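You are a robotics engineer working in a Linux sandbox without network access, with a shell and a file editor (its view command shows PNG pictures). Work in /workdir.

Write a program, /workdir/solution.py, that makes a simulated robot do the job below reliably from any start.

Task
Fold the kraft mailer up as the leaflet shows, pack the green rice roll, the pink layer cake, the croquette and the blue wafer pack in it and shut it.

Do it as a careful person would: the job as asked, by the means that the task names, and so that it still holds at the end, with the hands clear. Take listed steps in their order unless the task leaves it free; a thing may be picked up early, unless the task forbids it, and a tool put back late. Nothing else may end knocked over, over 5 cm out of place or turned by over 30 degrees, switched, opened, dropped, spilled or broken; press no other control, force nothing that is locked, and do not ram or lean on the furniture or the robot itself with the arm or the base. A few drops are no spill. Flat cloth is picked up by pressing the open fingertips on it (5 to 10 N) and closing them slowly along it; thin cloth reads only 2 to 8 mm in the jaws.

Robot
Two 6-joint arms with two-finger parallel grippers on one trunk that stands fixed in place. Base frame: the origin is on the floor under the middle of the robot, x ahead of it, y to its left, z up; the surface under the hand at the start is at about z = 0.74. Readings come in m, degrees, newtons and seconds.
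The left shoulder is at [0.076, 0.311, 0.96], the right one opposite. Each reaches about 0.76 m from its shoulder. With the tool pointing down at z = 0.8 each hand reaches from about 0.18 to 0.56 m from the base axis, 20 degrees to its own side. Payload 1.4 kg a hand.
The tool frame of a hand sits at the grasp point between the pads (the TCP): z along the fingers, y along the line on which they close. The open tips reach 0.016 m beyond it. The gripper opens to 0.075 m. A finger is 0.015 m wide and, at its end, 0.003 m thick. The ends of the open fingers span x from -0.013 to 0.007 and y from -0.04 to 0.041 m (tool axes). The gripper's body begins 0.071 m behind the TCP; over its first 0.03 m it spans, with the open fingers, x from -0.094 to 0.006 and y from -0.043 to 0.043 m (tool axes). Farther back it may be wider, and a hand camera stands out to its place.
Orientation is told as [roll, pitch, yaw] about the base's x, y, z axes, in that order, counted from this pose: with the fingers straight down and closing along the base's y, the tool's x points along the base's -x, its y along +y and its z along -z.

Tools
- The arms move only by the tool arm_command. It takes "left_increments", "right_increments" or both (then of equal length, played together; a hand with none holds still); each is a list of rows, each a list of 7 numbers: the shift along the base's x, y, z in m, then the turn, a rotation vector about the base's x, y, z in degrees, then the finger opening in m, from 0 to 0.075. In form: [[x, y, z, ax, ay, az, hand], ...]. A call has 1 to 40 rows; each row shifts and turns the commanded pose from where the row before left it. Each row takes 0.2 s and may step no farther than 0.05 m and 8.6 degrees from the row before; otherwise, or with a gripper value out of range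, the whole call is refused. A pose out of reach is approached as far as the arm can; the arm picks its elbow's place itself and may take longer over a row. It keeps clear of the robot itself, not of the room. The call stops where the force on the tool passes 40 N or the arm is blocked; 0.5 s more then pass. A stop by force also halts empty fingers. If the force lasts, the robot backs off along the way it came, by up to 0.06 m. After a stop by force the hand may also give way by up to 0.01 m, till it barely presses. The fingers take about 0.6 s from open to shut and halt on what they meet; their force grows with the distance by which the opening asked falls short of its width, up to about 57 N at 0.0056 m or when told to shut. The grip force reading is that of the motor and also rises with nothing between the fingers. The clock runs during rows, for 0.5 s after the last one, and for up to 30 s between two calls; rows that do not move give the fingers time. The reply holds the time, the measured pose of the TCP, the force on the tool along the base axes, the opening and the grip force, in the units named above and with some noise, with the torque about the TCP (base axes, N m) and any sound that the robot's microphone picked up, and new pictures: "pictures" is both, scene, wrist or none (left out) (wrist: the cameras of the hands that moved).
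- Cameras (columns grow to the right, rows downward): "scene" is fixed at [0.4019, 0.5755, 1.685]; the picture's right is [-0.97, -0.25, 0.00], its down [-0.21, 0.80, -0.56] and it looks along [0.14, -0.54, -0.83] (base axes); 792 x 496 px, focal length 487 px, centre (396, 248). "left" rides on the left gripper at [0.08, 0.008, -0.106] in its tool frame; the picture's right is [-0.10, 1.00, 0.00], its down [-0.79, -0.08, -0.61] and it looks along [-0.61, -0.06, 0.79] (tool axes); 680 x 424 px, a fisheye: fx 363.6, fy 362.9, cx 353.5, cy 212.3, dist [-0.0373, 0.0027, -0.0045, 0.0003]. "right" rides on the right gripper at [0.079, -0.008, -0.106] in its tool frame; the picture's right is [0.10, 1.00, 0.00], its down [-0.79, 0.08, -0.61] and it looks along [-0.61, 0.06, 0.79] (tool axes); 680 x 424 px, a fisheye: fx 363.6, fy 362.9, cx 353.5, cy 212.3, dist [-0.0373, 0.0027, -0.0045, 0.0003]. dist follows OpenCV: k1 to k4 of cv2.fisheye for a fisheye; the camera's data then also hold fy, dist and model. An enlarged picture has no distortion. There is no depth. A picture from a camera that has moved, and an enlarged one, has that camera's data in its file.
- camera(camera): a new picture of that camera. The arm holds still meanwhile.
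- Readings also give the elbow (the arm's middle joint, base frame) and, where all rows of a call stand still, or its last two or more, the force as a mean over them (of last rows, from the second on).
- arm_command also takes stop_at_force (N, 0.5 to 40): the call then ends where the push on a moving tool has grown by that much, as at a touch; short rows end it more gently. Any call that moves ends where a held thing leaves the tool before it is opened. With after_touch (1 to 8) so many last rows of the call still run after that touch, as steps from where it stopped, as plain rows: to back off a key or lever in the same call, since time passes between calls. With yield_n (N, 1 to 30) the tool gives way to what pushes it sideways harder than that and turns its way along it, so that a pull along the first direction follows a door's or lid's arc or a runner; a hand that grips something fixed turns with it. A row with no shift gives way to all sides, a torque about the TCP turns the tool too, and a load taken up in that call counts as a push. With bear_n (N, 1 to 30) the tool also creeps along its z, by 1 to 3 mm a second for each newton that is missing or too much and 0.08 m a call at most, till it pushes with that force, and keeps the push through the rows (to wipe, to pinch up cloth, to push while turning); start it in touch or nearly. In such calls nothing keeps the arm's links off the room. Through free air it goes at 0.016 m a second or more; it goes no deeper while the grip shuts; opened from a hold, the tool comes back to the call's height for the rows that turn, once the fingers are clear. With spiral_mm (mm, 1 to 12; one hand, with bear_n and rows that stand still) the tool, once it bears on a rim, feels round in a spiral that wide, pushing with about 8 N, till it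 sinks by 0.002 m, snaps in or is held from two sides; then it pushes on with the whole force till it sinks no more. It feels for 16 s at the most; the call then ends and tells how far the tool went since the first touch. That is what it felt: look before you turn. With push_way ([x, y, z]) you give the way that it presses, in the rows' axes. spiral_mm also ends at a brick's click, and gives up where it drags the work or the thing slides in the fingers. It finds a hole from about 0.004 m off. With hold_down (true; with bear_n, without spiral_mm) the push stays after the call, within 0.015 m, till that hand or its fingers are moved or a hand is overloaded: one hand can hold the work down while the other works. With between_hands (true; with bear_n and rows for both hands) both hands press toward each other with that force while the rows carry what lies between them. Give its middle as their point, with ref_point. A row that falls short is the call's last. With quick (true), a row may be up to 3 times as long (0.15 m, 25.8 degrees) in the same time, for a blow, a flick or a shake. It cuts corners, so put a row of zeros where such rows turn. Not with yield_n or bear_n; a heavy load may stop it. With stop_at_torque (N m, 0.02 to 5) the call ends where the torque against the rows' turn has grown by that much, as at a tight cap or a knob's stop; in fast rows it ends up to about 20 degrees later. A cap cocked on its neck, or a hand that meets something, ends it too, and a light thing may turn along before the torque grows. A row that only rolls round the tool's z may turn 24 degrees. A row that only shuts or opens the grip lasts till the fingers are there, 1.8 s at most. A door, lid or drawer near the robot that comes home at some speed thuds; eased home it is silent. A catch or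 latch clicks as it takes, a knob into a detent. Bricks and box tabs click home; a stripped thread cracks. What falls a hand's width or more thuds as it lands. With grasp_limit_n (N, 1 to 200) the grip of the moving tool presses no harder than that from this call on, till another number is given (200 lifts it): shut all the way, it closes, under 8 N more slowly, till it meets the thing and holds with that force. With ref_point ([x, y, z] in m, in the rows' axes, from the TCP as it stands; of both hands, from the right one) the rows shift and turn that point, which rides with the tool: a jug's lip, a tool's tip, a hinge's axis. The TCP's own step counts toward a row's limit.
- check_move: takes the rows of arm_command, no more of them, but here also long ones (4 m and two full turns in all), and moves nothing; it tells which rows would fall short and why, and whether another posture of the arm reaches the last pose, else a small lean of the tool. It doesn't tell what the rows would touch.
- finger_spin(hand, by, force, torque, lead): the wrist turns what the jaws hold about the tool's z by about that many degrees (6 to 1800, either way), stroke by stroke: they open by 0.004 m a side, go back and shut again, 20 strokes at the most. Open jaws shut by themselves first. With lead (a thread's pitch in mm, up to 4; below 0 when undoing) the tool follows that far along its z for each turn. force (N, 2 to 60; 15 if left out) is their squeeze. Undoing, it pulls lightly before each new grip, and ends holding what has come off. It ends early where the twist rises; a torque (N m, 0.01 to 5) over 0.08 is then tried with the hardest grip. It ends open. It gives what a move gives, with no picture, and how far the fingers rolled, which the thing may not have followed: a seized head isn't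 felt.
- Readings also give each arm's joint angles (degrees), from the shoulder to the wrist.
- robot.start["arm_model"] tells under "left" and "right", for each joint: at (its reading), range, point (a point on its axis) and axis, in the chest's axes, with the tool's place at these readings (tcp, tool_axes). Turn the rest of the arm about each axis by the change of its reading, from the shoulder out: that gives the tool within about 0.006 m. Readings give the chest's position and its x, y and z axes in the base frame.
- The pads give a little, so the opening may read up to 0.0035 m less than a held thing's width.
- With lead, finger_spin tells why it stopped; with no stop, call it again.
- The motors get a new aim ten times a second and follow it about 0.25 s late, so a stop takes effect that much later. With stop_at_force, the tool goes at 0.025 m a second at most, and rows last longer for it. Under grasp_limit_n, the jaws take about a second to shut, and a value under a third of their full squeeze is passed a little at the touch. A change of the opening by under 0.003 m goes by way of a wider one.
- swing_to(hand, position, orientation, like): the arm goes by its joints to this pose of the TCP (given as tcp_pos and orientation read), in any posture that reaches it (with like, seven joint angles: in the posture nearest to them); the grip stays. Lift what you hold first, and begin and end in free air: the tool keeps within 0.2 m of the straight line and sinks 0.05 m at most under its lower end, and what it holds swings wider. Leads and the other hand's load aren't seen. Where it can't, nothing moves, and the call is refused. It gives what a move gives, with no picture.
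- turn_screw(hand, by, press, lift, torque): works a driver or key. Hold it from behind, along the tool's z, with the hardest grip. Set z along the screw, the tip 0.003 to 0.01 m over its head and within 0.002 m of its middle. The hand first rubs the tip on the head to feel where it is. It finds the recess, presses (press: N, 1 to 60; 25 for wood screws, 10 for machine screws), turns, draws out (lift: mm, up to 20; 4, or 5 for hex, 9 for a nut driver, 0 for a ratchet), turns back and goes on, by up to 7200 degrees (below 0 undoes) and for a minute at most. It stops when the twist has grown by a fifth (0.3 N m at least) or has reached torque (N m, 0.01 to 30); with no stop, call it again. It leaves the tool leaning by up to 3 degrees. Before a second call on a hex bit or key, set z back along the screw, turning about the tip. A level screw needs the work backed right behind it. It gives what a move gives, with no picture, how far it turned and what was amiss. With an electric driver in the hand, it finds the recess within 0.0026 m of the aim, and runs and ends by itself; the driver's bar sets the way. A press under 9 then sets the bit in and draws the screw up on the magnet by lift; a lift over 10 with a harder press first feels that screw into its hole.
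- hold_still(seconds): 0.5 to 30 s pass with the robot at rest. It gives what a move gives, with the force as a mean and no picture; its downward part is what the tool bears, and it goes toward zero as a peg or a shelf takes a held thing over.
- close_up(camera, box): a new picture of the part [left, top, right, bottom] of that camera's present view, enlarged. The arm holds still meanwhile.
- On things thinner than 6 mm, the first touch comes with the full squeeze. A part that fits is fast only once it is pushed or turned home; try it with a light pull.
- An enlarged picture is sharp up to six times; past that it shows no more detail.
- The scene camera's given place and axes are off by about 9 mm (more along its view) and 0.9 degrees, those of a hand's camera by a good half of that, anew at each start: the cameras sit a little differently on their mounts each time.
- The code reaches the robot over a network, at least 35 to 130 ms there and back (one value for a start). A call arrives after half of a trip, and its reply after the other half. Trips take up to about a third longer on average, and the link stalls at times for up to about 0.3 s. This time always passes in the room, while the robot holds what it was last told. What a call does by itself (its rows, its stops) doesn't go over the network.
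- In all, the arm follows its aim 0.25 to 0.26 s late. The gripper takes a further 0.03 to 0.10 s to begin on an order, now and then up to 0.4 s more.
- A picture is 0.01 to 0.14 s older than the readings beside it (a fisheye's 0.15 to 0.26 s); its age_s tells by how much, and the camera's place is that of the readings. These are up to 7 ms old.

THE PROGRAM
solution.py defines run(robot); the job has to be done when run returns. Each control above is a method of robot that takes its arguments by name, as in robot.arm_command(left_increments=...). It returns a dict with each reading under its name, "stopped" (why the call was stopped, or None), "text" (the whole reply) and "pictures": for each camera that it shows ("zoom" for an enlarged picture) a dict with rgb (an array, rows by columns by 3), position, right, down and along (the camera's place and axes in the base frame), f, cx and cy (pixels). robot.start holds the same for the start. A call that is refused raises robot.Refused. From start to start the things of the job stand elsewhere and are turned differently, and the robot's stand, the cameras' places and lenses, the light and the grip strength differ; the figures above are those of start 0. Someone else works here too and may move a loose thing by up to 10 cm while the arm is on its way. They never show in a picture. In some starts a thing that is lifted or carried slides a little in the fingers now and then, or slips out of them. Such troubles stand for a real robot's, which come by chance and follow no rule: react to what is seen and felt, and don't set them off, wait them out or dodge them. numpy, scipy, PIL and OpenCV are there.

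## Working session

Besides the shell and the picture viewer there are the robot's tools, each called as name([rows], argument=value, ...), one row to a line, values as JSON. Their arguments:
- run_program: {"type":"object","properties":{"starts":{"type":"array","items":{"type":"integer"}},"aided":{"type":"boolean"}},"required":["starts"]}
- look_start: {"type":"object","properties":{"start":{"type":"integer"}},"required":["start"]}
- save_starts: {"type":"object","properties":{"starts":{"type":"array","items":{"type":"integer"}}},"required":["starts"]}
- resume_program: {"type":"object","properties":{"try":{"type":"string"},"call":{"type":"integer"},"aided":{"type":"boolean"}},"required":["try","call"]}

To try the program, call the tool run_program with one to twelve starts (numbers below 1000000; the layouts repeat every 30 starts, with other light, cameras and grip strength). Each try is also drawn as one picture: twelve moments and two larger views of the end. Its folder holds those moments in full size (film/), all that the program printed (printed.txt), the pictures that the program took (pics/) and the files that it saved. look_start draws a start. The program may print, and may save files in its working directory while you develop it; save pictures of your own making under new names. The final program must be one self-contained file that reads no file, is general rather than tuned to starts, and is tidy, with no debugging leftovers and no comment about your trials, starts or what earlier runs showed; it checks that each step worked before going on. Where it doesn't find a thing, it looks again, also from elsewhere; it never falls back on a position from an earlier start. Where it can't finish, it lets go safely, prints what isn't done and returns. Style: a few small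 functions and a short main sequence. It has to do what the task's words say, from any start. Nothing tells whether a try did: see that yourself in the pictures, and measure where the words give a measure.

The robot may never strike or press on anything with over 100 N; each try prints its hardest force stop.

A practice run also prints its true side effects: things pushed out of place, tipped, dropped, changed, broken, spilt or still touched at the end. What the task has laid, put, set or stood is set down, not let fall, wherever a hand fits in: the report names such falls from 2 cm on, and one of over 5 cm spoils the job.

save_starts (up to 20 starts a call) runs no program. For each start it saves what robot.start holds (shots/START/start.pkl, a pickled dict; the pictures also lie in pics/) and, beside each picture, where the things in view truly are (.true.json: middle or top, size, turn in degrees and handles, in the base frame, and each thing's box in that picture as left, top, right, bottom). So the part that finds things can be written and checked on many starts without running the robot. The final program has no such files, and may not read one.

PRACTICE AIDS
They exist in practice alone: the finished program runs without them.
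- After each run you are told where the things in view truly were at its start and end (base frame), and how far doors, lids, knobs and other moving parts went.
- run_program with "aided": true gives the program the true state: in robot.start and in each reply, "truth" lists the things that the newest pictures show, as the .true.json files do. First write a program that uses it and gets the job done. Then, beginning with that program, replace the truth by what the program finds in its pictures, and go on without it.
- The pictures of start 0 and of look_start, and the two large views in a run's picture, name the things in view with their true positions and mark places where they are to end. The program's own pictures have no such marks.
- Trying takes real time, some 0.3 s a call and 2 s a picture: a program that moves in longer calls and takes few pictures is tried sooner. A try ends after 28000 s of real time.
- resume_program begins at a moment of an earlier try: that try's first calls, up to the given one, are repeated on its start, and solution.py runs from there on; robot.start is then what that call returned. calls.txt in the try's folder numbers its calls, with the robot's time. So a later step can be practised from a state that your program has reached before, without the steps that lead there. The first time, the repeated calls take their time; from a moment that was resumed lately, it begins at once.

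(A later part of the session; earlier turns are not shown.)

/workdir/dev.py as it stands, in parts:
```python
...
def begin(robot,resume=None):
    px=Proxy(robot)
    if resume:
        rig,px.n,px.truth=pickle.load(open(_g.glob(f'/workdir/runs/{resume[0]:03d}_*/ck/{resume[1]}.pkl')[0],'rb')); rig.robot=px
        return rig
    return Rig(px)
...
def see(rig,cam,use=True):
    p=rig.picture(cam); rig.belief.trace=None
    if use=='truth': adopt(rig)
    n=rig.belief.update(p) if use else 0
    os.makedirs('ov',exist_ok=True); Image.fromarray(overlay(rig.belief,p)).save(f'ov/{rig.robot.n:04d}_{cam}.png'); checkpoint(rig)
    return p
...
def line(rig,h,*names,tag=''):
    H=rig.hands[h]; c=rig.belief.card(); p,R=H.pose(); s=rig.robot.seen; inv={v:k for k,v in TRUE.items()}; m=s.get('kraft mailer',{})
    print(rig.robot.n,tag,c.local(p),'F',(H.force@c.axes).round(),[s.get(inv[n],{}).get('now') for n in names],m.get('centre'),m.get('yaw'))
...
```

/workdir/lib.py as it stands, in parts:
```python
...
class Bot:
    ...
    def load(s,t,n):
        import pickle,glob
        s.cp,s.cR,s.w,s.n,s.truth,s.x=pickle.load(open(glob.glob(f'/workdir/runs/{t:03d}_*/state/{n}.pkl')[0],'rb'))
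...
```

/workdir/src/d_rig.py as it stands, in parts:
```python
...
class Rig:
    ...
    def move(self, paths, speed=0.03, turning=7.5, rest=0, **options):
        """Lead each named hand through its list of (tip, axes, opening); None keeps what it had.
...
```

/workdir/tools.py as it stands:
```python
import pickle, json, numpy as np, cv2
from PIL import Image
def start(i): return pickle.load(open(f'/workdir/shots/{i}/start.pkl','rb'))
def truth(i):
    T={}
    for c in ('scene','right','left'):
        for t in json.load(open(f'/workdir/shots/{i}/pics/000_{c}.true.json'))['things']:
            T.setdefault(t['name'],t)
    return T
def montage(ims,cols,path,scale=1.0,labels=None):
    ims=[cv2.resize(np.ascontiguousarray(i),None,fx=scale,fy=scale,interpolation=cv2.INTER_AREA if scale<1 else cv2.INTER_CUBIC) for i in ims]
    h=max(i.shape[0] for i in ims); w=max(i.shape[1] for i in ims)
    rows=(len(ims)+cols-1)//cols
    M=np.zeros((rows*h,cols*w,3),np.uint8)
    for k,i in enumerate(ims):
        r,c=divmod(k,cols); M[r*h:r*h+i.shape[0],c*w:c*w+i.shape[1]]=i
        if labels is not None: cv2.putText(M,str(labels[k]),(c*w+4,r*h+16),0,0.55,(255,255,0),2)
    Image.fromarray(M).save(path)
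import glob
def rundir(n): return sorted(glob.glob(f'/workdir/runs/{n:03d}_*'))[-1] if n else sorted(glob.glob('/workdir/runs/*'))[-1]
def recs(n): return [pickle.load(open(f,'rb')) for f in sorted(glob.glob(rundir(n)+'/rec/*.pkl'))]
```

```bash
cd /workdir; cat src/g_walls.py src/h_sides.py
```

```text
# ---------------------------------------------------------------- front and back wall

class Hinge:
    """Places and directions about a crease whose flap points `out` when flat and `up` when folded square."""

    def __init__(self, point, out, up=UP):
        self.point, self.out, self.up = point, out, up

    def way(self, degrees):
        return self.out * np.cos(np.radians(degrees)) + self.up * np.sin(np.radians(degrees))

    def at(self, degrees, lever, behind=0.0):
        """The place so many mm from the crease along a flap at this angle, and so many behind the flap."""
        return self.point + (lever * self.way(degrees) + behind * self.way(degrees - 90)) / 1000


def look(rig, *cameras):
    return sum(rig.belief.update(rig.picture(camera)) for camera in cameras)


def press_on(rig, name, point, axes, force):
    """Set a hand's shut fingertips down on a point and keep them pressing there."""
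    wrist = -axes[:, 2]
    rig.move({name: [(point + UP * 0.1, axes, 0.0), (point + UP * 0.012, None, None)]}, speed=0.045)
    rig.move({name: [(point - UP * 0.006, None, None)]}, speed=0.004)
    rig.move({name: [(point, None, None, -force * UP)]})


def lift_off(rig, name, height=0.1):
    tip = rig.hands[name].pose()[0]
    rig.move({name: [(tip, None, None), (tip + UP * height, None, None)]}, speed=0.04)


def scoop(rig, name, hinge, length, angle):
    """Catch the edge of a flap that lies flat with one finger's pad, and raise the flap by an angle."""
    hand, gap, force = rig.hands[name], 0.04, 10.0

    def pad(point, lean, push=np.zeros(3)):
        axes = tool_axes(leaning(hinge.out, lean), np.cross(UP, hinge.out) * SIDE[name])
        return point - hinge.way(-lean) * gap / 2, axes, gap, push

    def beside(off, z, forward=0.0, down=0.0):
        return pad(hinge.at(0, length + off, -z), 5, -forward * hinge.out - down * UP)

    rig.move({name: [beside(12, 80), beside(12, 12)]}, speed=0.045)
    for attempt in range(8):
        rig.move({name: [beside(8, 10), beside(8, 5), beside(8, 1), beside(8, -1, 0, 2), beside(6, -1, 2, 4),
                         beside(2, -1, 4, 4), beside(-2, -1, 5, 4), beside(-2, -1, 7, 4), beside(0, -1, force, 4)]})
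        before = hand.pose()[0]
        rig.move({name: [beside(0, 4, force), beside(0, 9, force)]})
        flown = (before - hand.pose()[0]) @ hinge.out
        print('   scoop', attempt, round(1000 * flown))
        if flown < 0.01:
            break
    first = np.degrees(10 / length)
    rig.move({name: [pad(hinge.at(first, length), 35, -force * hinge.out)]
              + [pad(hinge.at(a, length - 15), 38, hinge.way(a + 90) * 150 / length - 2 * hinge.out)
                 for a in np.linspace(2 * first, angle, 5)]}, speed=0.02)
    rig.move({name: [pad(hinge.at(angle - 15, length - 15), 38), pad(hinge.at(angle - 20, length + 25), 38)]})


def sweep(rig, name, hinge, stations):
    """Push a wall round its crease with the shut fingers, through stations of angle, lever and lean."""
    path = []
    for a, b in zip(stations, stations[1:]):
        for angle, lever, lean in np.linspace(a, b, 2 + int(abs(b[0] - a[0]) / 10))[bool(path):]:
            axes = tool_axes(leaning(hinge.out, lean), np.cross(UP, hinge.out) * SIDE[name])
            push = hinge.way(angle + 90) * np.interp(angle, [20, 60, 135, 165], [0, 130, 190, 600]) / lever
            path.append((hinge.at(angle, lever, 3), axes, 0.0, push))
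    rig.move({name: path}, speed=0.025)


class Hold:
    """One hand's pinch on a panel, by which it bends that panel's creases and holds or moves the whole box.

    The point and the directions of the wrist and of the hand camera are given in the flat blank.
    """

    def __init__(self, rig, name, panel, point, wrist, camera):
        self.rig, self.name, self.panel = rig, name, panel
        self.point, self.wrist, self.camera = np.r_[point, 0.0][:3], unit([*wrist, 0]), unit([*camera, 0])

    def pose(self, card, off=0.0):
        R = card.R[NAMES.index(self.panel)]
        return card.on(self.panel, *(self.point + off * self.wrist)), tool_axes(R @ self.wrist, R @ self.camera)

    def take(self):
        card = self.rig.belief.card()
        self.rig.move({self.name: [(*self.pose(card, 70), 0.04)]}, speed=0.045)
        self.rig.move({self.name: [(*self.pose(card), 0.04)]}, speed=0.02)
        self.shut()

    def shut(self):
        self.rig.move({self.name: [(None, None, 0.02), (None, None, 0.01), (None, None, 0.0)]}, rest=2)

    def lead(self, end, lift=0.0, force=3.0):
        """Move the hand as its panel moves when the mailer goes over to another state."""
        belief, k = self.rig.belief, NAMES.index(self.panel)
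        cards = [Card(state) for state in np.linspace(belief.x[belief.CARD], end, 7)]
        tip, axes = self.rig.hands[self.name].aim
        tip, axes = (tip - cards[0].t[k]) @ cards[0].R[k], cards[0].R[k].T @ axes
        path = [(card.R[k] @ tip + card.t[k], card.R[k] @ axes, 0.0, -force * UP) for card in cards]
        lifted = [(tip + UP * lift, axes, 0.0) for tip, axes, _, _ in path] if lift else path[1:-1]
        self.rig.move({self.name: lifted + path[-1:]}, speed=0.02, turning=6)

    def bend(self, angles, force=3.0):
        belief = self.rig.belief
        end = belief.x.copy()
        end[[belief.index(crease) for crease in angles]] = np.radians(list(angles.values()))
        self.lead(end[belief.CARD], force=force)
        for crease, angle in angles.items():
            belief.expect(crease, angle, 3)
        belief.loosen(3, 1.5)

    def carry(self, x, y, yaw):
        belief = self.rig.belief
        end = belief.x[belief.CARD].copy()
        end[:3] = x, y, end[2] + np.radians(wrap(yaw - np.degrees(end[2])))
        self.lead(end, lift=0.012)
        belief.x[belief.CARD] = end
        belief.loosen(5, 3)

    def roll(self, degrees, force=3.0):
        """Tip the box by so much about its edge on this hand's side."""
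        card = self.rig.belief.card()
        (tip, axes), edge = self.rig.hands[self.name].aim, card.at(-SIDE[self.name] * 92, 0, 0)
        R = spin(card.way(0, -SIDE[self.name]), degrees)
        self.rig.move({self.name: [(edge + R @ (tip - edge), R @ axes, 0.0, -force * UP)]}, turning=4)

    def release(self):
        tip, axes = self.rig.hands[self.name].aim
        self.rig.move({self.name: [(None, None, width) for width in (0.004, 0.008, 0.014, 0.022, 0.03)]
                       + [(tip - 0.08 * axes[:, 2], None, None)]})
        self.rig.belief.loosen(3, 1.5)


def front_hold(rig, name):
    u = -SIDE[name]
    return Hold(rig, name, 'front', (u * 66, -100), (u * 0.47, -1), (u, 0))


def flatten_front(rig, name, force):
    """With the outer finger of the hand that pinches it, press the front wall nearly flat and let it rise again."""
    card, gap = rig.belief.card(), 0.04
    hinge = Hinge(card.at(-SIDE[name] * 66, -58, 0.8), card.way(0, -1))
    axes = tool_axes(slanted(card, name, 27, 25), card.way(-SIDE[name], 0))
    across = axes[:, 1] * np.sign(axes[:, 1] @ card.way(0, 1)) * gap / 2

    def pad(angle, push):
        return hinge.at(angle, 48, 2) + across, axes, gap, push * hinge.way(angle + 90)

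    rig.move({name: [pad(88, 0), pad(100, 2), pad(115, 3), pad(130, 4), pad(145, 8), pad(155, force - 2), pad(163, force)]},
             speed=0.015, rest=1)
    see(rig, name, False); line(rig, name, 'front', 'front ear L', 'front ear R')
    rig.move({name: [pad(145, 4), pad(130, 0), pad(115, 0), pad(100, 0), pad(90, 0), pad(80, 0), pad(70, 0)]})
    rig.belief.expect('front', 88, 6)
    for side in 'LR':
        rig.belief.expect('front ear ' + side, -28, 12)
    rig.belief.loosen(3, 1.5)


# ---------------------------------------------------------------- ears and side walls

LETTER = {'left': 'L', 'right': 'R'}


def slanted(card, name, outward, forward):
    """The direction that leans from the vertical to the hand's own side and to the box's front by these angles."""
    return unit(UP + np.tan(np.radians(outward)) * card.way(-SIDE[name], 0) + np.tan(np.radians(forward)) * card.way(0, -1))


def fold_ear(rig, name, wall, most=168):
    """Sweep the ear on this hand's side of the front or back wall round, nearly flat against that wall."""
    card, back = rig.belief.card(), wall == 'back'
    own, ear = card.way(-SIDE[name], 0), f'{wall} ear {LETTER[name]}'
    hinge = Hinge(card.on(wall, -SIDE[name] * 89.4, 84 if back else -84), own, card.R[NAMES.index(wall)][:, 2])
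    axes = tool_axes(slanted(card, name, *((42, 22) if back else (25, -8))), own + 0.45 * back * card.way(0, 1))
    first = card.angle[ear]
    rig.move({name: [(hinge.at(first, 110, 12) + UP * 0.06, axes, 0.0), (hinge.at(first, 85, 12), None, None),
                     (hinge.at(first, 42, 10), None, None)]}, speed=0.04)
    rig.move({name: [(hinge.at(a, 40, 5) - UP * np.interp(a, [70, 130], [0, 0.012 * back]), None, None, 2.5 * hinge.way(a + 90))
                     for a in np.linspace(first, most, 11)[1:]]}, speed=0.02)
    see(rig, name, False); line(rig, name, ear, wall)
    rig.move({name: [(hinge.at(a, 40, 5), None, None) for a in range(most - 20, 45, -20)]
              + [(hinge.at(30, 90) + UP * 0.05, None, None)]})
    rig.belief.expect(ear, 85, 10)


def side_path(card, name):
    """The open hand's way round a side wall: its inner finger raises the flap and rolls the inner wall down."""
    own, front, u = card.way(-SIDE[name], 0), card.way(0, -1), -SIDE[name]
    foot, top = Hinge(card.at(u * 91.7, -15, 0.8), own), Hinge(card.at(u * 88.5, -15, 62.8), UP, -own)

    def pose(hinge, angle, lever, outward, forward, gap, force):
        axes = spin(np.cross(UP, own), outward) @ tool_axes(leaning(front, forward), front)
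        across = axes[:, 1] * np.sign(axes[:, 1] @ own)
        return hinge.at(angle, lever, 2) + across * gap / 2000, axes, gap / 1000, force * hinge.way(angle + 90)

    return [pose(foot, 8, 145, 35, 0, 0, 0), pose(foot, 7, 100, 40, 0, 0, 0), pose(foot, 30, 102, 45, 5, 0, 1),
            pose(foot, 50, 102, 45, 10, 0, 1), pose(foot, 70, 102, 35, 20, 25, 1), pose(foot, 90, 102, 25, 25, 45, 1),
            pose(top, 30, 40, 25, 25, 45, 2), pose(top, 60, 40, 25, 25, 45, 2), pose(top, 90, 40, 25, 25, 50, 2),
            pose(top, 120, 40, 18, 25, 44, 2), pose(top, 150, 40, 8, 25, 28, 1), pose(top, 175, 40, 0, 25, 12, 0)]


def roll_side(rig, name, holder):
    """Raise the side wall on this hand's side, roll its inner wall down and press its tabs home."""
    belief, hand, L = rig.belief, rig.hands[name], LETTER[name]
    path = side_path(belief.card(), name)
    rig.move({name: [(path[0][0] + UP * 0.08, *path[0][1:3]), path[0]]}, speed=0.04)
    holder.roll(9)
    rig.move({name: [path[1]]})
    holder.roll(-9, 8)
    rig.clicks = 0
    rig.move({name: path[2:]}, speed=0.015)
    for crease in ('outer ', 'top ', 'inner '):
        belief.expect(crease + L, 90, 0.5)
    belief.loosen(4, 1.5)
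    for attempt in range(4):
        rig.move({name: [(*path[-1][:2], 0.012), (None, None, 0.0)]}, rest=4)
        see(rig, name, False); line(rig, name, 'outer ' + L, 'top ' + L, 'inner ' + L, 'back', 'front', 'front ear ' + L, 'back ear ' + L)  #D
        top = hand.pose()[0]
        top[2] = TABLE + 0.064
        rig.move({name: [(None, None, 0.02), (top + UP * 0.02, None, None), (None, None, 0.0)]}, rest=2)
        rig.move({name: [(top, None, None), (top, None, None, -(11 + 3 * attempt) * UP)]}, speed=0.004, rest=1)
        see(rig, name, False); line(rig, name, 'outer ' + L, 'top ' + L, 'inner ' + L, 'back', 'front', 'front ear ' + L, 'back ear ' + L)  #D
        rig.move({name: [(top + UP * 0.03, None, None), (None, None, 0.04)]})
        if rig.clicks >= 2:
            return
    raise Failed(f'the tabs of the {name} wall did not click home')


def side_hold(rig, name):
    u = -SIDE[name]
    return Hold(rig, name, 'outer ' + LETTER[name], (u * 124, -12, 2.5), (u, -0.55), (0, -1))
```

```bash
cd /workdir; cat dev.py chk.py hist.py mont.py solution.py
```

```text
"""loads the parts of the program into one namespace"""
import glob as _g
for _f in sorted(_g.glob('/workdir/src/*.py')):
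    exec(compile(open(_f).read(),_f,'exec'),globals())
np.set_printoptions(precision=1,suppress=True,linewidth=220)
def tag(r,name,key=None):
    p=dict(r['pictures'][key or name],camera=name)
    if name in HANDS: p['q']=np.radians(r[name+'_joint angles'])[Chain.JOINTS]
    return p
def toolR(o): return Rotation.from_euler('xyz',o,degrees=True).as_matrix()@DOWN
def overlay(bel,pic,trace=True):
    im=pic['rgb'].copy(); cam,_=bel.camera(pic); card=bel.card()
    P,_,_=card.rim(); d=P-cam['position']; L=np.linalg.norm(d,axis=1)
    vis=card.hit(cam['position'],d/L[:,None])[1]>L-0.003
    for a in project(cam,P[vis&(d@cam['along']>0.02)]): cv2.circle(im,(int(a[0]),int(a[1])),1,(255,0,0),-1)
    if trace and getattr(bel,'trace',None) is not None:
        for a,g in zip(*bel.trace[1:]): cv2.circle(im,(int(a[0]),int(a[1])),1,(0,255,0) if g else (255,255,0),-1)
    return im
import pickle,os,time
from PIL import Image
class Proxy:
    """counts calls, keeps replies and the truth, saves the state for resuming"""
    def __init__(s,robot): s.r=robot; s.start=robot.start; s.n=0; s.truth={}; s.seen={}; s.Refused=robot.Refused; s.rig=None; s.note(robot.start)
    def note(s,r):
        if r.get('pictures') and r.get('truth'):
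            s.seen={t['name'].replace('kraft mailer ',''):t for t in r['truth']}; s.truth.update(s.seen)
    def __getattr__(s,k):
        if k.startswith('__'): raise AttributeError(k)
        def f(**kw):
            r=getattr(s.r,k)(**kw); s.n+=1; s.note(r)
            os.makedirs('rec',exist_ok=True); pickle.dump(dict(r,call=k,kw=kw),open(f'rec/{s.n:04d}.pkl','wb'))
            odd=[l for l in r['text'].split('\n') if not l.startswith(('stops so far','clock','left_','right_','left joints','right joints','chest'))]
            if k not in('camera','close_up') and (odd or r['stopped']): print('  !',s.n,r['stopped'] or '',' | '.join(odd)[:330])
            return r
        return f
def checkpoint(rig,name=''):
    px=rig.robot; rig.robot=None; os.makedirs('ck',exist_ok=True)
    pickle.dump((rig,px.n,px.truth),open(f'ck/{px.n}.pkl','wb')); rig.robot=px
    if name: print('== ck',px.n,name,'t=%.0f'%rig.reply['clock'])
def begin(robot,resume=None):
    px=Proxy(robot)
    if resume:
        rig,px.n,px.truth=pickle.load(open(_g.glob(f'/workdir/runs/{resume[0]:03d}_*/ck/{resume[1]}.pkl')[0],'rb')); rig.robot=px
        return rig
    return Rig(px)
def short(n): return ''.join(w[0] for w in n.split())
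TRUE={'front wall':'front','back wall':'back','lid':'lid','tuck flap':'tuck'}
for _s,_S in (('left','L'),('right','R')):
    for _a,_b in (('front ear','front ear'),('back ear','back ear'),('outer wall','outer'),('wall top','top'),('inner wall','inner'),('lid wing','wing')): TRUE[f'{_s} {_a}']=f'{_b} {_S}'
def ang(rig):
    s=rig.robot.seen; m=s.get('kraft mailer',{})
    print('    T',m.get('centre'),m.get('yaw'),m.get('tilt'),{TRUE[n]:t['now'] for n,t in s.items() if 'now' in t and abs(t['now'])>0.5})
def adopt(rig,place=False):
    """copy the true crease angles (and place) into the belief"""
    b=rig.belief
    for n,t in rig.robot.seen.items():
        if 'now' in t: b.expect(TRUE[n],t['now'],0.3)
def hold(card,yaw,*tilts):
    """tool down with the camera towards azimuth yaw of the box frame, then tilted about box axes"""
    R=spin(UP,yaw-180)@DOWN
    for ax,d in tilts: R=spin({'u':[1,0,0],'v':[0,1,0],'z':UP}[ax],d)@R
    return card.axes@R
def say(rig,h,tag=''):
    H=rig.hands[h]; c=rig.belief.card(); p,R=H.pose()
    print(rig.robot.n,tag,h[0],'tip',c.local(p),'aim',c.local(H.aim[0]),'rot',np.degrees(rotvec(R@H.aim[1].T))@c.axes,'F',H.force@c.axes,'w %.1f'%(1000*H.opening),'MISS %.3f'%H.miss if getattr(H,'miss',0)>1e-3 else '')
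def see(rig,cam,use=True):
    p=rig.picture(cam); rig.belief.trace=None
    if use=='truth': adopt(rig)
    n=rig.belief.update(p) if use else 0
    os.makedirs('ov',exist_ok=True); Image.fromarray(overlay(rig.belief,p)).save(f'ov/{rig.robot.n:04d}_{cam}.png'); checkpoint(rig)
    return p
def quickstart(robot):
    rig=begin(robot); b=rig.belief; m=rig.robot.truth['kraft mailer']
    b.x[54:57]=[*m['centre'][:2],np.radians(m['yaw'])]; b.loosen(1,0.3)
    b.update(dict(robot.start['pictures']['scene'],camera='scene'))
    rig.move({h:[(np.array([0.36,s*0.16,0.9]),spin(UP,-s*35)@DOWN,0.075)] for h,s in (('left',1),('right',-1))},rest=1)
    for h in HANDS:
        p=rig.picture(h); H=rig.hands[h]
        print(h,b.calibrate_mount(p,H.tcp,H.tool,H.opening),b.update(p))
    return rig
def zoom(rig,h,side=0,half=30):
    H=rig.hands[h]; x=353.5+side*(H.opening/2+0.0016)/0.142*363+(-6 if h=='left' else 6); y=170
    return rig.robot.close_up(camera=h,box=[int(x-half*1.6),int(y-half),int(x+half*1.6),int(y+half)])
def retruth(rig,cam):
    """look, and put the card where the truth says (mm rounding only)"""
    see(rig,cam,False); adopt(rig); ang(rig)
def line(rig,h,*names,tag=''):
    H=rig.hands[h]; c=rig.belief.card(); p,R=H.pose(); s=rig.robot.seen; inv={v:k for k,v in TRUE.items()}; m=s.get('kraft mailer',{})
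    print(rig.robot.n,tag,c.local(p),'F',(H.force@c.axes).round(),[s.get(inv[n],{}).get('now') for n in names],m.get('centre'),m.get('yaw'))
def reach(rig,h,tip,R):
    H=rig.hands[h]; q,m=H.chain.inverse(tip-TIP*R[:,2],R,H.aim_q); _,_,P,_=H.chain.forward(q)
    return 'miss %.3f q %s wrist-dist %.3f'%(m,np.degrees(q).round(),np.linalg.norm(P[3]-P[1]))
_move=Rig.move
def _ckmove(self,*a,**k):
    if isinstance(self.robot,Proxy) and hasattr(self,'reply'): checkpoint(self)
    return _move(self,*a,**k)
Rig.move=_ckmove
_picture=Rig.picture
def _ckpicture(self,*a,**k):
    if isinstance(self.robot,Proxy) and hasattr(self,'reply'): checkpoint(self)
    return _picture(self,*a,**k)
Rig.picture=_ckpicture
def est(rig): c=rig.belief.card(); print('    E',c.origin[:2]*1000,round(c.yaw,1),{k:round(v) for k,v in c.angle.items() if abs(v)>2})
def park(rig,name): rig.move({name:[(np.array([0.36,SIDE[name]*0.25,0.95]),tool_axes(UP,SIDE[name]*LEFT),0.075)]},speed=0.045)
"""offline clearance and reach checks (development only)"""
from dev import *
from tools import start
S0=start(15)
CH={h:Chain(S0['arm_model'][h],np.array(S0['chest position'])) for h in HANDS}
def grid(step=3):
    P,K=[],[]
    us=np.arange(-222,223,step); vs=np.arange(-120,293,step)
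    for u in us:
        for v in vs:
            k=PANEL_MAP[int((v+300)*2),int((u+300)*2)]
            if k>=0: P.append((u/1000,v/1000,0)); K.append(k)
    r=rim_samples(3.0)
    return np.vstack([P,r[0]]),np.r_[K,r[2]]
GP,GK=grid()
def mk(x=0.39,y=0.0,yaw=-90,**a):
    ang=[a.get(n.replace(' ','_'),a.get(n[:-2].replace(' ','_') if n[-2]==' ' else n,0)) for n in CREASES]
    return Card(np.r_[x,y,np.radians(yaw),np.radians(ang)])
def cloud(c): return np.einsum('nij,nj->ni',c.R[GK],GP)+c.t[GK]
def box(p,lo,hi):
    d=np.maximum(np.array(lo)-p,p-np.array(hi)); return np.where(d.max(1)>0,np.linalg.norm(np.maximum(d,0),axis=1),d.max(1))
def sdf(P,tip,R,w):
    """mm from the points to the hand's parts"""
    p=(P-tip)@R*1000; p[:,2]*=-1; x,y,h=p.T; w=w*1000
    t=np.interp(h,[0,25,45,65],[3,6.5,14,20]); xb=np.interp(h,[0,25,45,62],[-7,-32,-62,-93]); ay=np.abs(y)-w/2
    d=np.stack([-h,h-72,x-7,(xb-x)*0.65,-ay,ay-t],1); f=np.where(d.max(1)>0,np.linalg.norm(np.maximum(d,0),axis=1),d.max(1))
    return dict(finger=f,palm=box(p,(-94,-45,72),(6,45,117)),body=box(p,(-78,-34,117),(-10,34,230)),cam=box(p,(50,-25,108),(112,25,155)))
def lowest(tip,R,w):
    pts=[(x,y,-h) for x in(-94,6) for y in(-45,45) for h in(72,117)]+[(x,y,-h) for x in(50,112) for y in(-25,25) for h in(108,155)]+[(-93,s*(w*500+20),-62) for s in(-1,1)]
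    return 1000*((np.array(pts)/1000@R.T+tip)[:,2].min()-TABLE)
def clear(c,tip,R,w,skip=(),P=None):
    P=cloud(c) if P is None else P; D=sdf(P,tip,R,w); best=(lowest(tip,R,w),'table','')
    for part,d in D.items():
        if part=='finger': d=np.where(np.isin(GK,[NAMES.index(s) for s in skip]),99,d)
        i=d.argmin()
        if d[i]<best[0]: best=(d[i],NAMES[GK[i]],part)
    return best
def ik(h,tip,R,q=None):
    ch=CH[h]; q,m=ch.inverse(tip-TIP*R[:,2],R,ch.zero if q is None else q); P=ch.forward(q)[2]
    return q,m,np.linalg.norm(P[3]-P[1]),P[4]
def rep(h,c,tip,R,w,skip=(),q=None):
    q,m,d,wr=ik(h,tip,R,q); cl=clear(c,tip,R,w,skip)
    return 'clear %.0f %s/%s | miss %.3f q %s reach %.3f wrist %s'%(*cl,m,np.degrees(q).round().astype(int),d,(wr*1000).round().astype(int))
def handpts(tip,R,w):
    P=[]
    for lo,hi in (((-94,-45,72),(6,45,117)),((-78,-34,117),(-10,34,230)),((50,-25,108),(112,25,155))):
        P.append(np.stack(np.meshgrid(*[np.linspace(a,b,7) for a,b in zip(lo,hi)]),-1).reshape(-1,3))
    for h in np.linspace(0,62,8):
        for x in np.linspace(np.interp(h,[0,25,45,62],[-7,-32,-62,-93]),7,5):
            for s in(-1,1): P.append([[x,s*(w*500+np.interp(h,[0,25,45,65],[3,6.5,14,20])),h]])
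    return tip+(np.vstack(P)*[1,1,-1]/1000)@R.T
def apart(a,b):
    return min(min(d.min() for d in sdf(handpts(*p[:3]),*q[:3]).values()) for p,q in((a,b),(b,a)))
if __name__=='__main__':
    ch=CH['right']; p,R,P,A=ch.forward(ch.zero); print(((P-p)@R*1000).round(),np.degrees(ch.limits).round())
import pickle,glob,sys
from dev import TRUE
run=sys.argv[1]; names=sys.argv[2].split(',')
d=sorted(glob.glob('runs/*'))[-1] if run=='last' else sorted(glob.glob(f'runs/{int(run):03d}_*'))[-1]
for f in sorted(glob.glob(d+'/rec/*.pkl')):
    r=pickle.load(open(f,'rb'))
    if r['call']=='camera' and r.get('truth'):
        t={TRUE.get(x['name'].replace('kraft mailer ',''),x['name']):x for x in r['truth']}
        m=t.get('kraft mailer',{})
        print(f[-8:-4],r['kw']['camera'][0],m.get('centre'),m.get('yaw'),m.get('tilt'),[t.get(n,{}).get('now') for n in names])
#!/usr/bin/env python3
import sys,glob,os
from tools import *
# usage: mont.py run(or 'last') pattern cols scale [from to]
run=sys.argv[1]
if run=='last': run=sorted(glob.glob('/workdir/runs/*'))[-1]
elif not os.path.isdir(run): run=sorted(glob.glob(f'/workdir/runs/{int(run):03d}_*'))[-1]
fs=sorted(sum([glob.glob(f'{run}/pics/*{p}*.png') if not p.startswith('@') else glob.glob(f'{run}/{p[1:]}*.png') for p in sys.argv[2].split(',')],[]))
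if len(sys.argv)>5: fs=fs[int(sys.argv[5]):int(sys.argv[6])]
print(run,[os.path.basename(f)[:-4] for f in fs])
montage([np.array(Image.open(f).convert('RGB')) for f in fs],int(sys.argv[3]),'/workdir/tmp/v.png',float(sys.argv[4]),[os.path.basename(f)[:-4] for f in fs])
import sys
sys.path.insert(0,'/workdir')
from dev import *
def run(robot):
    rig=begin(robot,(53,137)); b=rig.belief
    e=Hold(rig,'left','back ear L',(-127,88),(-1.07,1),(-1,-1))
    roll_side(rig,'right',e)
    h=side_hold(rig,'right')
    rig.move({'right':[(*h.pose(b.card(),70),0.04)]}); see(rig,'right'); ang(rig); est(rig)
    h.take(); e.release(); b.expect('back',88,3); park(rig,'left'); see(rig,'left'); ang(rig); est(rig)
    roll_side(rig,'left',h)
    h.release(); park(rig,'left'); park(rig,'right')
    for c in ('left','right','scene'): see(rig,c)
    ang(rig); est(rig); checkpoint(rig,'walls done')
```

```bash
cd /workdir; ls runs/056_start15 runs/056_start15/ov; cat runs/056_start15/printed.txt | cut -c1-400; python3 - <<'E'
import pickle,glob,numpy as np
for n in range(138,150):
    try: r=pickle.load(open(f'/workdir/runs/056_start15/rec/{n:04d}.pkl','rb'))
    except Exception as e: print(n,e); continue
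    if r['call']=='arm_command':
        k=r['kw']; rows={h:len(k.get(h+'_increments',[])) for h in ('left','right')}
        print(n,rows,r['clock'],'LF',r['left_wrist_force'],'RF',r['right_wrist_force'],'Lp',r['left_tcp_pos'],'Rp',r['right_tcp_pos'],r['left_gripper_width'],r['right_gripper_width'],r['stopped'])
        if r['stopped']: print(r['text'])
E
```

```text
runs/056_start15:
calls.txt
ck
film
film.png
ov
pics
printed.txt
rec
solution.py

runs/056_start15/ov:
0144_right.png
0147_right.png
0150_right.png
0153_right.png
0156_right.png
0159_right.png
0162_right.png
0165_right.png
  ! 143 stopped in row 2 (left hand): the force on the tool passed its limit at 40 N (the readings are from after the stop); the commanded pose is now the measured one stopped in row 2 (left hand): the force on the tool passed its limit at 40 N (the readings are from after the stop); the commanded pose is now the measured one
144  [ 83.2 -12.1  29.3] F [-2.  4.  0.] [90.0, 73.6, 106.7, None, 88.3, 89.6, 89.6] [0.446, 0.003, 0.741] -89.0
147  [ 82.2 -14.7  66.8] F [ 1. -1. 16.] [89.7, 73.7, 105.2, None, None, 89.5, 89.5] [0.446, 0.003, 0.741] -88.0
150  [ 85.1 -13.9  23.4] F [-0.  0.  2.] [90.1, 72.4, 107.8, None, 88.2, 89.6, 89.6] [0.446, 0.003, 0.741] -88.0
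153  [ 83.8 -15.7  64.8] F [ 1. -1. 19.] [50.9, 53.1, 63.8, None, None, 90.0, 89.0] [0.445, 0.003, 0.741] -89.0
156  [71.   4.9 66.7] F [ 3. -8. 19.] [53.6, 39.6, 77.7, None, None, 109.1, 109.2] [0.457, 0.004, 0.741] -83.0
159  [69.   3.3 67.1] F [ 2. -4. 21.] [51.7, 33.0, 84.4, None, 85.7, 95.4, 94.4] [0.457, 0.003, 0.741] -83.0
162  [71.1  7.4 68.4] F [ 1. -5. 20.] [48.8, 37.8, 80.8, None, 85.8, 100.7, 99.1] [0.461, 0.003, 0.741] -80.0
165  [70.1  6.2 65.9] F [ 4. -6. 24.] [52.4, 31.3, 86.0, None, 85.7, 95.2, 94.3] [0.46, 0.002, 0.741] -81.0
Traceback (most recent call last):
  File "solution.py", line 7, in run
    roll_side(rig,'right',e)
    ~~~~~~~~~^^^^^^^^^^^^^^^
  File "/workdir/src/h_sides.py", line 70, in roll_side
    raise Failed(f'the tabs of the {name} wall did not click home')
dev.Failed: the tabs of the right wall did not click home
138 {'left': 0, 'right': 15} 238.1 LF [-1.3, -0.4, 8.1] RF [0.9, 0.1, 1.5] Lp [0.4402, 0.0805, 0.7857] Rp [0.4233, -0.2455, 0.7658] 0.0012 0.0 None
139 {'left': 3, 'right': 0} 239.3 LF [4.0, -2.9, -0.6] RF [0.0, 0.5, 0.8] Lp [0.4447, 0.0905, 0.7888] Rp [0.4231, -0.2455, 0.7659] 0.0012 0.0 None
140 {'left': 0, 'right': 2} 240.3 LF [2.4, -1.1, 3.1] RF [-4.9, -2.9, 3.9] Lp [0.4459, 0.0939, 0.7881] Rp [0.4249, -0.2075, 0.7551] 0.0012 0.0 None
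141 {'left': 3, 'right': 0} 241.5 LF [-4.9, 6.6, 12.0] RF [-1.0, -1.9, 0.9] Lp [0.4444, 0.0858, 0.7855] Rp [0.4236, -0.2028, 0.7547] 0.0012 0.0 None
142 {'left': 0, 'right': 22} 246.5 LF [-1.0, 3.0, 7.9] RF [-6.0, -4.3, 1.4] Lp [0.4445, 0.0856, 0.7855] Rp [0.4209, -0.0739, 0.7862] 0.0012 0.0154 None
143 {'left': 0, 'right': 6} 247.6 LF [1.4, -1.3, -0.5] RF [4.0, 2.1, 0.4] Lp [0.4489, 0.0856, 0.7882] Rp [0.4205, -0.0772, 0.7875] 0.0012 0.006 stopped in row 2 (left hand): the force on the tool passed its limit at 40 N (the readings are from after the stop); the commanded pose is now the measured one
clock: 247.6
left_tcp_pos: [0.4489, 0.0856, 0.7882]
left_orientation: [-5.3, -47.9, 5.5]
left_wrist_force: [1.4, -1.3, -0.5]
left_mean force: [-2.77, 3.47, 10.55]
left_wrist_torque: [-0.05, 0.01, -0.03]
left_gripper_width: 0.0012
left_grip_force: 51.6
left_joint angles: [35.2, 31.1, 0.0, 125.1, -19.0, 114.4, 28.7]
left_elbow: [0.1866, 0.2059, 1.1874]
right_tcp_pos: [0.4205, -0.0772, 0.7875]
right_orientation: [0.3, -28.5, -2.5]
right_wrist_force: [4.0, 2.1, 0.4]
right_mean force: [-3.24, -3.34, 2.89]
right_wrist_torque: [-0.06, -0.02, 0.09]
right_gripper_width: 0.006
right_grip_force: 37.1
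right_joint angles: [34.9, 33.2, 0.0, 109.5, 13.8, 106.6, 33.9]
right_elbow: [0.1926, -0.2042, 1.1791]
right joints allow a turn about the tool's z of: [80.0, -40.0]
chest position: [0.0, 0.0001, 0.9599]
chest axes: [[1.0, 0.0, 0.0], [0.0, 1.0, 0.0], [0.0, 0.0, 1.0]]
stops so far: 1, the hardest at 40 N
stopped in row 2 (left hand): the force on the tool passed its limit at 40 N (the readings are from after the stop); the commanded pose is now the measured one
145 {'left': 0, 'right': 6} 250.5 LF [0.6, -0.4, 0.5] RF [1.2, 0.4, -1.3] Lp [0.4487, 0.0857, 0.788] Rp [0.4212, -0.0757, 0.8465] 0.0012 0.0 None
146 {'left': 0, 'right': 9} 252.9 LF [1.7, -0.2, 0.3] RF [-1.3, -1.1, 15.9] Lp [0.4486, 0.0858, 0.7879] Rp [0.4193, -0.0753, 0.8258] 0.0012 0.0 None
148 {'left': 0, 'right': 4} 254.9 LF [0.5, -0.4, 0.5] RF [1.6, -0.4, -1.0] Lp [0.4486, 0.0857, 0.788] Rp [0.4219, -0.0752, 0.8556] 0.0012 0.04 None
149 {'left': 0, 'right': 8} 257.7 LF [1.2, -0.2, -0.1] RF [0.5, 0.4, 2.5] Lp [0.4487, 0.0858, 0.7881] Rp [0.4205, -0.0786, 0.7823] 0.0012 0.0056 None
```

```bash
cd /workdir; cat runs/053_start15/printed.txt | cut -c1-300 | tail -45; echo; cat runs/055_start15/printed.txt | cut -c1-300
```

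```text
93  [-72.3  -3.9  22.1] F [ -4. -11.  20.] [163.5, -70.0, -70.0] [0.434, -0.001, 0.741] -90.0
    T [0.434, -0.001, 0.741] -90.0 0 {'front ear L': -34.9, 'back ear R': -6.1, 'front': 84.6, 'back': 71.5, 'front ear R': -35.1, 'outer L': 0.7}
    E [424.5   1.1] -90.0 {'front': 84, 'back': 72, 'front ear L': -33, 'back ear L': -8, 'front ear R': -35, 'back ear R': -6}
104  [52.5 58.7 20.2] F [ 3. -6.  3.] [172.0, 59.8] [0.435, 0.004, 0.741] -87.0
109  [ 50.  -48.7  23.9] F [ 4. -2. -0.] [172.0, 90.9] [0.434, 0.003, 0.741] -88.0
    T [0.436, 0.002, 0.741] -89.0 0 {'front ear R': 90.4, 'back ear R': 88.9, 'wing R': 0.8, 'front': 85.2, 'back': 60.0}
    E [431.5   7. ] -89.0 {'front': 86, 'back': 60, 'front ear L': -33, 'back ear L': -7, 'front ear R': 83, 'back ear R': 91}
123  [-51.2  64.7  21.6] F [-1. -4.  2.] [172.0, 49.0] [0.437, -0.003, 0.741] -90.0
128  [-47.6 -52.1  26.9] F [ 3.  6. -1.] [171.9, 91.1] [0.436, -0.003, 0.741] -89.0
    T [0.437, -0.003, 0.741] -89.0 0 {'back ear L': 90.3, 'front ear L': 89.2, 'back': 88.2, 'front': 91.1, 'back ear R': 88.8}
    E [433.6   0.4] -90.1 {'front': 91, 'back': 89, 'front ear L': 83, 'back ear L': 90, 'front ear R': 83, 'back ear R': 91}
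== ck 137 before side t=234
143  [111.3 -14.7  94.9] F [-1.  5. -0.] [86.7, 6.2, 5.6, None, None, 90.3, None] [0.444, 0.003, 0.741] -88.0
145  [ 75.9 -16.2  72.1] F [ 2. -2.  2.] [90.4, 57.3, 13.5, None, None, 90.3, 90.0] [0.444, 0.003, 0.741] -88.0
147  [ 73.6 -13.7  37.2] F [ 3. -5.  4.] [88.9, 100.5, 29.0, None, 91.1, 89.9, 89.5] [0.444, 0.003, 0.741] -88.0
149  [ 79.3 -12.4  28.4] F [ 4. -4.  3.] [89.9, 87.1, 80.9, None, 91.1, 89.6, 89.6] [0.444, 0.003, 0.741] -88.0
151  [ 83.6 -12.8  28.3] F [ 1. -3.  3.] [89.8, 76.2, 104.1, None, 88.7, 89.5, 89.5] [0.445, 0.002, 0.741] -89.0
    T [0.445, 0.002, 0.741] -89.0 0 {'front ear R': 89.5, 'outer R': 89.6, 'inner R': 101.5, 'back ear L': 90.7, 'top R': 77.7, 'front ear L': 89.9, 'back ear R': 89.5}

155 shut again w5.8 [ 84.8 -11.8  27.8] F [ 1. -1.  2.] [90.3, 77.7, 102.6, 87.7, 88.7, 89.8, None] [0.445, 0.001, 0.741] -89.0
51.6
  ! 158  heard: click, click
159 touch w0.1 [ 84.7 -10.4  67.5] F [-1.  1.  8.] [90.4, 89.3, 90.1, 87.7, None, 90.0, None] [0.445, 0.001, 0.741] -89.0
161 press 6 w0.1 [ 83.8 -11.7  66.2] F [-0. -1. 11.] [90.4, 89.3, 90.1, 87.7, None, 90.0, None] [0.445, 0.001, 0.741] -89.0
163 press 12 w0.1 [ 84.3 -11.8  64.7] F [ 2. -2. 18.] [90.4, 92.3, 88.1, 87.7, None, 90.0, None] [0.445, 0.001, 0.741] -89.0
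165 press 20 w0.1 [ 84.3 -12.6  62.6] F [ 2. -5. 25.] [90.4, 95.9, 84.5, 87.7, None, 90.0, None] [0.445, 0.001, 0.741] -89.0
167 off w0.1 [ 85.  -11.7  93.2] F [-1.  0. -3.] [89.6, 94.8, 84.5, None, None, 89.5, None] [0.445, 0.001, 0.741] -89.0
```

```bash
cd /workdir; cat > solution.py <<'E'
import sys
sys.path.insert(0,'/workdir')
from dev import *
def run(robot):
    rig=begin(robot,(56,142)); b=rig.belief; name='right'; hand=rig.hands[name]; L='R'
    def show(t): see(rig,name,False); line(rig,name,'outer '+L,'top '+L,'inner '+L,'back','front','front ear '+L,'back ear '+L,tag=t+' w%.1f g%.0f'%(1000*hand.opening,rig.reply['right_grip_force']))
    show('rolled')
    tip=hand.aim[0]
    rig.move({name:[(None,None,0.0)]},grasp_limit_n=8); show('light')
    for f in (6,12,18):
        rig.move({name:[(tip-UP*0.003,None,None,-f*UP)]},rest=1); show('slide %d'%f)
        if rig.clicks>=2: break
E
```

```text
(no output)
```

resume_program(try="056_start15", call=142, aided=true)

```text
start 15: the program ran to its end; ended at 254 s after 9 calls; force stops 0; side effects: order box is still touched; order box left front ear is still touched; order box left back ear is still touched; order box right side is still touched; order box right inner is still touched; order box front is still touched; picture: runs/057_start15/film.png
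truly, at the start (base frame, m): kraft mailer middle [0.432, 0.083, 0.741], turned -72.0 degrees; green rice roll middle [0.443, 0.393, 0.754], turned -84.0 degrees; kraft mailer inside top [0.436, 0.085, 0.742], turned -72.0 degrees; pink layer cake middle [0.523, 0.396, 0.754], turned -93.0 degrees; croquette middle [0.41, -0.343, 0.754], turned 159.0 degrees; blue wafer pack middle [0.385, -0.419, 0.753], turned 168.0 degrees; kraft mailer left outer wall middle [0.394, 0.2, 0.741], turned to -0.0 degrees (shut 90.0, open 0.0); kraft mailer left front ear middle [0.313, 0.166, 0.741], turned to -0.0 degrees (shut 90.0, open 0.0); kraft mailer left wall top middle [0.384, 0.232, 0.741], turned to 0.0 degrees (shut 90.0, open 0.0); kraft mailer left inner wall middle [0.374, 0.263, 0.741], turned to 0.0 degrees (shut 90.0, open 0.0); kraft mailer right front ear middle [0.384, -0.053, 0.741], turned to -0.0 degrees (shut 90.0, open 0.0); kraft mailer front wall middle [0.348, 0.056, 0.741], turned to 0.0 degrees (shut 90.0, open 0.0); kraft mailer left back ear middle [0.48, 0.22, 0.741], turned to 0.0 degrees (shut 90.0, open 0.0); kraft mailer back wall middle [0.517, 0.111, 0.741], turned to -0.0 degrees (shut 90.0, open 0.0); kraft mailer right wall top middle [0.48, -0.065, 0.741], turned to 0.0 degrees (shut 90.0, open 0.0); kraft mailer right inner wall middle [0.49, -0.096, 0.741], turned to 0.0 degrees (shut 90.0, open 0.0)
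truly, at the end (base frame, m): kraft mailer middle [0.445, 0.003, 0.741], turned -88.0 degrees; green rice roll middle [0.443, 0.393, 0.754], turned -84.0 degrees; pink layer cake middle [0.523, 0.396, 0.754], turned -93.0 degrees; croquette middle [0.41, -0.343, 0.754], turned 159.0 degrees; blue wafer pack middle [0.385, -0.419, 0.753], turned 168.0 degrees; kraft mailer right front ear middle [0.417, -0.087, 0.77], turned to 90.0 degrees (shut 90.0, open 0.0); kraft mailer right inner wall middle [0.448, -0.079, 0.774], turned to 89.9 degrees (shut 90.0, open 0.0); kraft mailer right outer wall middle [0.449, -0.089, 0.772], turned to 89.7 degrees (shut 90.0, open 0.0); kraft mailer left back ear middle [0.474, 0.094, 0.771], turned to 89.6 degrees (shut 90.0, open 0.0); kraft mailer left front ear middle [0.41, 0.092, 0.77], turned to 88.5 degrees (shut 90.0, open 0.0); kraft mailer right wall top middle [0.448, -0.086, 0.803], turned to 81.0 degrees (shut 90.0, open 0.0); kraft mailer left outer wall middle [0.44, 0.126, 0.741], turned to 0.7 degrees (shut 90.0, open 0.0); kraft mailer right back ear middle [0.482, -0.085, 0.771], turned to 89.5 degrees (shut 90.0, open 0.0); kraft mailer left wall top middle [0.439, 0.159, 0.742], turned to 0.1 degrees (shut 90.0, open 0.0); kraft mailer front wall middle [0.388, 0.001, 0.772], turned to 91.1 degrees (shut 90.0, open 0.0); kraft mailer left lid wing middle [0.502, 0.112, 0.861], turned to 0.4 degrees (shut 90.0, open 0.0)
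truly, parts that move: kraft mailer left outer wall turns from 90 (shut) to 0 (open) degrees: -0 at the start, -0 to 9 on the way, 0.7 at the end; kraft mailer left front ear turns from 90 (shut) to 0 (open) degrees: -0 at the start, -0 to 89.2 on the way, 88.5 at the end; kraft mailer left wall top turns from 90 (shut) to 0 (open) degrees: 0 at the start, -0.1 to 0.1 on the way, 0.1 at the end; kraft mailer left inner wall turns from 90 (shut) to 0 (open) degrees: 0 at the start, -0.1 to 0 on the way, 0 at the end; kraft mailer right front ear turns from 90 (shut) to 0 (open) degrees: -0 at the start, -0 to 90 on the way, 90 at the end; kraft mailer front wall turns from 90 (shut) to 0 (open) degrees: 0 at the start, 0 to 91.1 on the way, 91.1 at the end; kraft mailer left back ear turns from 90 (shut) to 0 (open) degrees: 0 at the start, 0 to 90.3 on the way, 89.6 at the end; kraft mailer back wall turns from 90 (shut) to 0 (open) degrees: -0 at the start, -0 to 88.3 on the way, 88.3 at the end
143 rolled w15.4 g22 [ 79.6 -11.7  28.1] F [ 4. -6.  1.] [89.7, 90.9, 75.9, None, 91.1, 89.5, 89.5] [0.445, 0.003, 0.741] -88.0
145 light w14.4 g11 [ 79.3 -11.9  28.7] F [-0. -1.  4.] [90.0, 88.9, 78.5, None, 91.1, 89.6, 89.6] [0.445, 0.003, 0.741] -88.0
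147 slide 6 w14.3 g10 [ 80.5 -13.8  26.7] F [-0. -0. 11.] [90.1, 88.2, 79.3, None, 91.1, 89.7, 89.7] [0.445, 0.003, 0.741] -88.0
149 slide 12 w14.6 g10 [ 80.2 -14.1  24.2] F [ 1. -1. 16.] [90.4, 87.3, 80.3, None, 91.1, 90.0, 90.0] [0.445, 0.003, 0.741] -88.0
151 slide 18 w15.9 g10 [ 80.4 -13.6  16.7] F [ 1. -1. 18.] [90.0, 83.2, 86.2, None, 91.1, 90.0, 89.7] [0.445, 0.003, 0.741] -88.0
```

```bash
cd /workdir; cat > solution.py <<'E'
import sys
sys.path.insert(0,'/workdir')
from dev import *
def run(robot):
    rig=begin(robot,(56,142)); b=rig.belief; name='right'; hand=rig.hands[name]; L='R'
    def show(t): see(rig,name,False); line(rig,name,'outer '+L,'top '+L,'inner '+L,'back','front','front ear '+L,'back ear '+L,tag=t+' w%.1f g%.0f'%(1000*hand.opening,rig.reply['right_grip_force']))
    tip=hand.aim[0]
    rig.move({name:[(None,None,0.0)]},grasp_limit_n=25); show('25')
    rig.move({name:[(None,None,0.0)]},grasp_limit_n=40,rest=2); show('40')
    rig.move({name:[(None,None,0.0)]},grasp_limit_n=10,rest=2); show('10')
    for f in (6,12,18):
        rig.move({name:[(tip-UP*0.003,None,None,-f*UP)]},rest=1); show('slide %d'%f)
        if rig.clicks>=2: break
E
```

```text
(no output)
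```

resume_program(try="056_start15", call=142, aided=true)

```text
start 15: the program ran to its end; ended at 254 s after 10 calls; force stops 0; side effects: order box left front ear is still touched; order box left back ear is still touched; order box right side is still touched; order box right inner is still touched; picture: runs/058_start15/film.png
truly, at the start (base frame, m): kraft mailer middle [0.432, 0.083, 0.741], turned -72.0 degrees; green rice roll middle [0.443, 0.393, 0.754], turned -84.0 degrees; kraft mailer inside top [0.436, 0.085, 0.742], turned -72.0 degrees; pink layer cake middle [0.523, 0.396, 0.754], turned -93.0 degrees; croquette middle [0.41, -0.343, 0.754], turned 159.0 degrees; blue wafer pack middle [0.385, -0.419, 0.753], turned 168.0 degrees; kraft mailer left outer wall middle [0.394, 0.2, 0.741], turned to -0.0 degrees (shut 90.0, open 0.0); kraft mailer left front ear middle [0.313, 0.166, 0.741], turned to -0.0 degrees (shut 90.0, open 0.0); kraft mailer left wall top middle [0.384, 0.232, 0.741], turned to 0.0 degrees (shut 90.0, open 0.0); kraft mailer left inner wall middle [0.374, 0.263, 0.741], turned to 0.0 degrees (shut 90.0, open 0.0); kraft mailer right front ear middle [0.384, -0.053, 0.741], turned to -0.0 degrees (shut 90.0, open 0.0); kraft mailer front wall middle [0.348, 0.056, 0.741], turned to 0.0 degrees (shut 90.0, open 0.0); kraft mailer left back ear middle [0.48, 0.22, 0.741], turned to 0.0 degrees (shut 90.0, open 0.0); kraft mailer back wall middle [0.517, 0.111, 0.741], turned to -0.0 degrees (shut 90.0, open 0.0); kraft mailer right wall top middle [0.48, -0.065, 0.741], turned to 0.0 degrees (shut 90.0, open 0.0); kraft mailer right inner wall middle [0.49, -0.096, 0.741], turned to 0.0 degrees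 (shut 90.0, open 0.0)
truly, at the end (base frame, m): kraft mailer middle [0.445, 0.003, 0.741], turned -88.0 degrees; green rice roll middle [0.443, 0.393, 0.754], turned -84.0 degrees; pink layer cake middle [0.523, 0.396, 0.754], turned -93.0 degrees; croquette middle [0.41, -0.343, 0.754], turned 159.0 degrees; blue wafer pack middle [0.385, -0.419, 0.753], turned 168.0 degrees; kraft mailer right front ear middle [0.417, -0.088, 0.77], turned to 89.8 degrees (shut 90.0, open 0.0); kraft mailer right inner wall middle [0.448, -0.084, 0.773], turned to 92.4 degrees (shut 90.0, open 0.0); kraft mailer right outer wall middle [0.449, -0.088, 0.772], turned to 90.3 degrees (shut 90.0, open 0.0); kraft mailer left back ear middle [0.475, 0.094, 0.771], turned to 89.6 degrees (shut 90.0, open 0.0); kraft mailer right wall top middle [0.448, -0.086, 0.803], turned to 88.1 degrees (shut 90.0, open 0.0); kraft mailer left front ear middle [0.41, 0.092, 0.77], turned to 88.6 degrees (shut 90.0, open 0.0); kraft mailer left outer wall middle [0.44, 0.126, 0.741], turned to 0.7 degrees (shut 90.0, open 0.0); kraft mailer left wall top middle [0.439, 0.159, 0.742], turned to 0.1 degrees (shut 90.0, open 0.0); kraft mailer front wall middle [0.388, 0.001, 0.772], turned to 91.1 degrees (shut 90.0, open 0.0); kraft mailer left lid wing middle [0.502, 0.112, 0.861], turned to 0.4 degrees (shut 90.0, open 0.0); kraft mailer back wall middle [0.504, 0.005, 0.772], turned to 88.3 degrees (shut 90.0, open 0.0)
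truly, parts that move: kraft mailer left outer wall turns from 90 (shut) to 0 (open) degrees: -0 at the start, -0 to 0.7 on the way, 0.7 at the end; kraft mailer left front ear turns from 90 (shut) to 0 (open) degrees: -0 at the start, -0 to 88.6 on the way, 88.6 at the end; kraft mailer left wall top turns from 90 (shut) to 0 (open) degrees: 0 at the start, 0 to 0.1 on the way, 0.1 at the end; kraft mailer left inner wall turns from 90 (shut) to 0 (open) degrees: 0 at the start, 0 to 0 on the way, 0 at the end; kraft mailer right front ear turns from 90 (shut) to 0 (open) degrees: -0 at the start, -0 to 89.8 on the way, 89.8 at the end; kraft mailer front wall turns from 90 (shut) to 0 (open) degrees: 0 at the start, 0 to 91.1 on the way, 91.1 at the end; kraft mailer left back ear turns from 90 (shut) to 0 (open) degrees: 0 at the start, 0 to 89.6 on the way, 89.6 at the end; kraft mailer back wall turns from 90 (shut) to 0 (open) degrees: -0 at the start, -0 to 88.3 on the way, 88.3 at the end
144 25 w5.9 g24 [ 82.9 -11.9  29. ] F [ 2. -3.  4.] [90.0, 73.3, 106.9, None, 91.1, 89.6, 89.6] [0.445, 0.003, 0.741] -88.0
146 40 w5.3 g52 [ 83.7 -11.5  28.9] F [-1.  0.  2.] [90.1, 73.2, 107.1, None, 91.1, 89.7, 89.7] [0.445, 0.003, 0.741] -88.0
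148 10 w6.2 g13 [ 83.7 -11.5  28.9] F [-1.  0.  3.] [90.1, 73.2, 107.0, None, 91.1, 89.7, 89.7] [0.445, 0.003, 0.741] -88.0
150 slide 6 w6.2 g13 [ 84.5 -13.3  26.7] F [ 1. -1. 11.] [90.3, 76.0, 104.3, None, 91.1, 89.8, 89.8] [0.445, 0.003, 0.741] -88.0
  ! 151  heard: click, click
152 slide 12 w6.4 g10 [ 84.4 -13.6  21.4] F [ 2. -2. 13.] [90.3, 88.1, 92.4, None, 91.1, 89.8, 89.8] [0.445, 0.003, 0.741] -88.0
```

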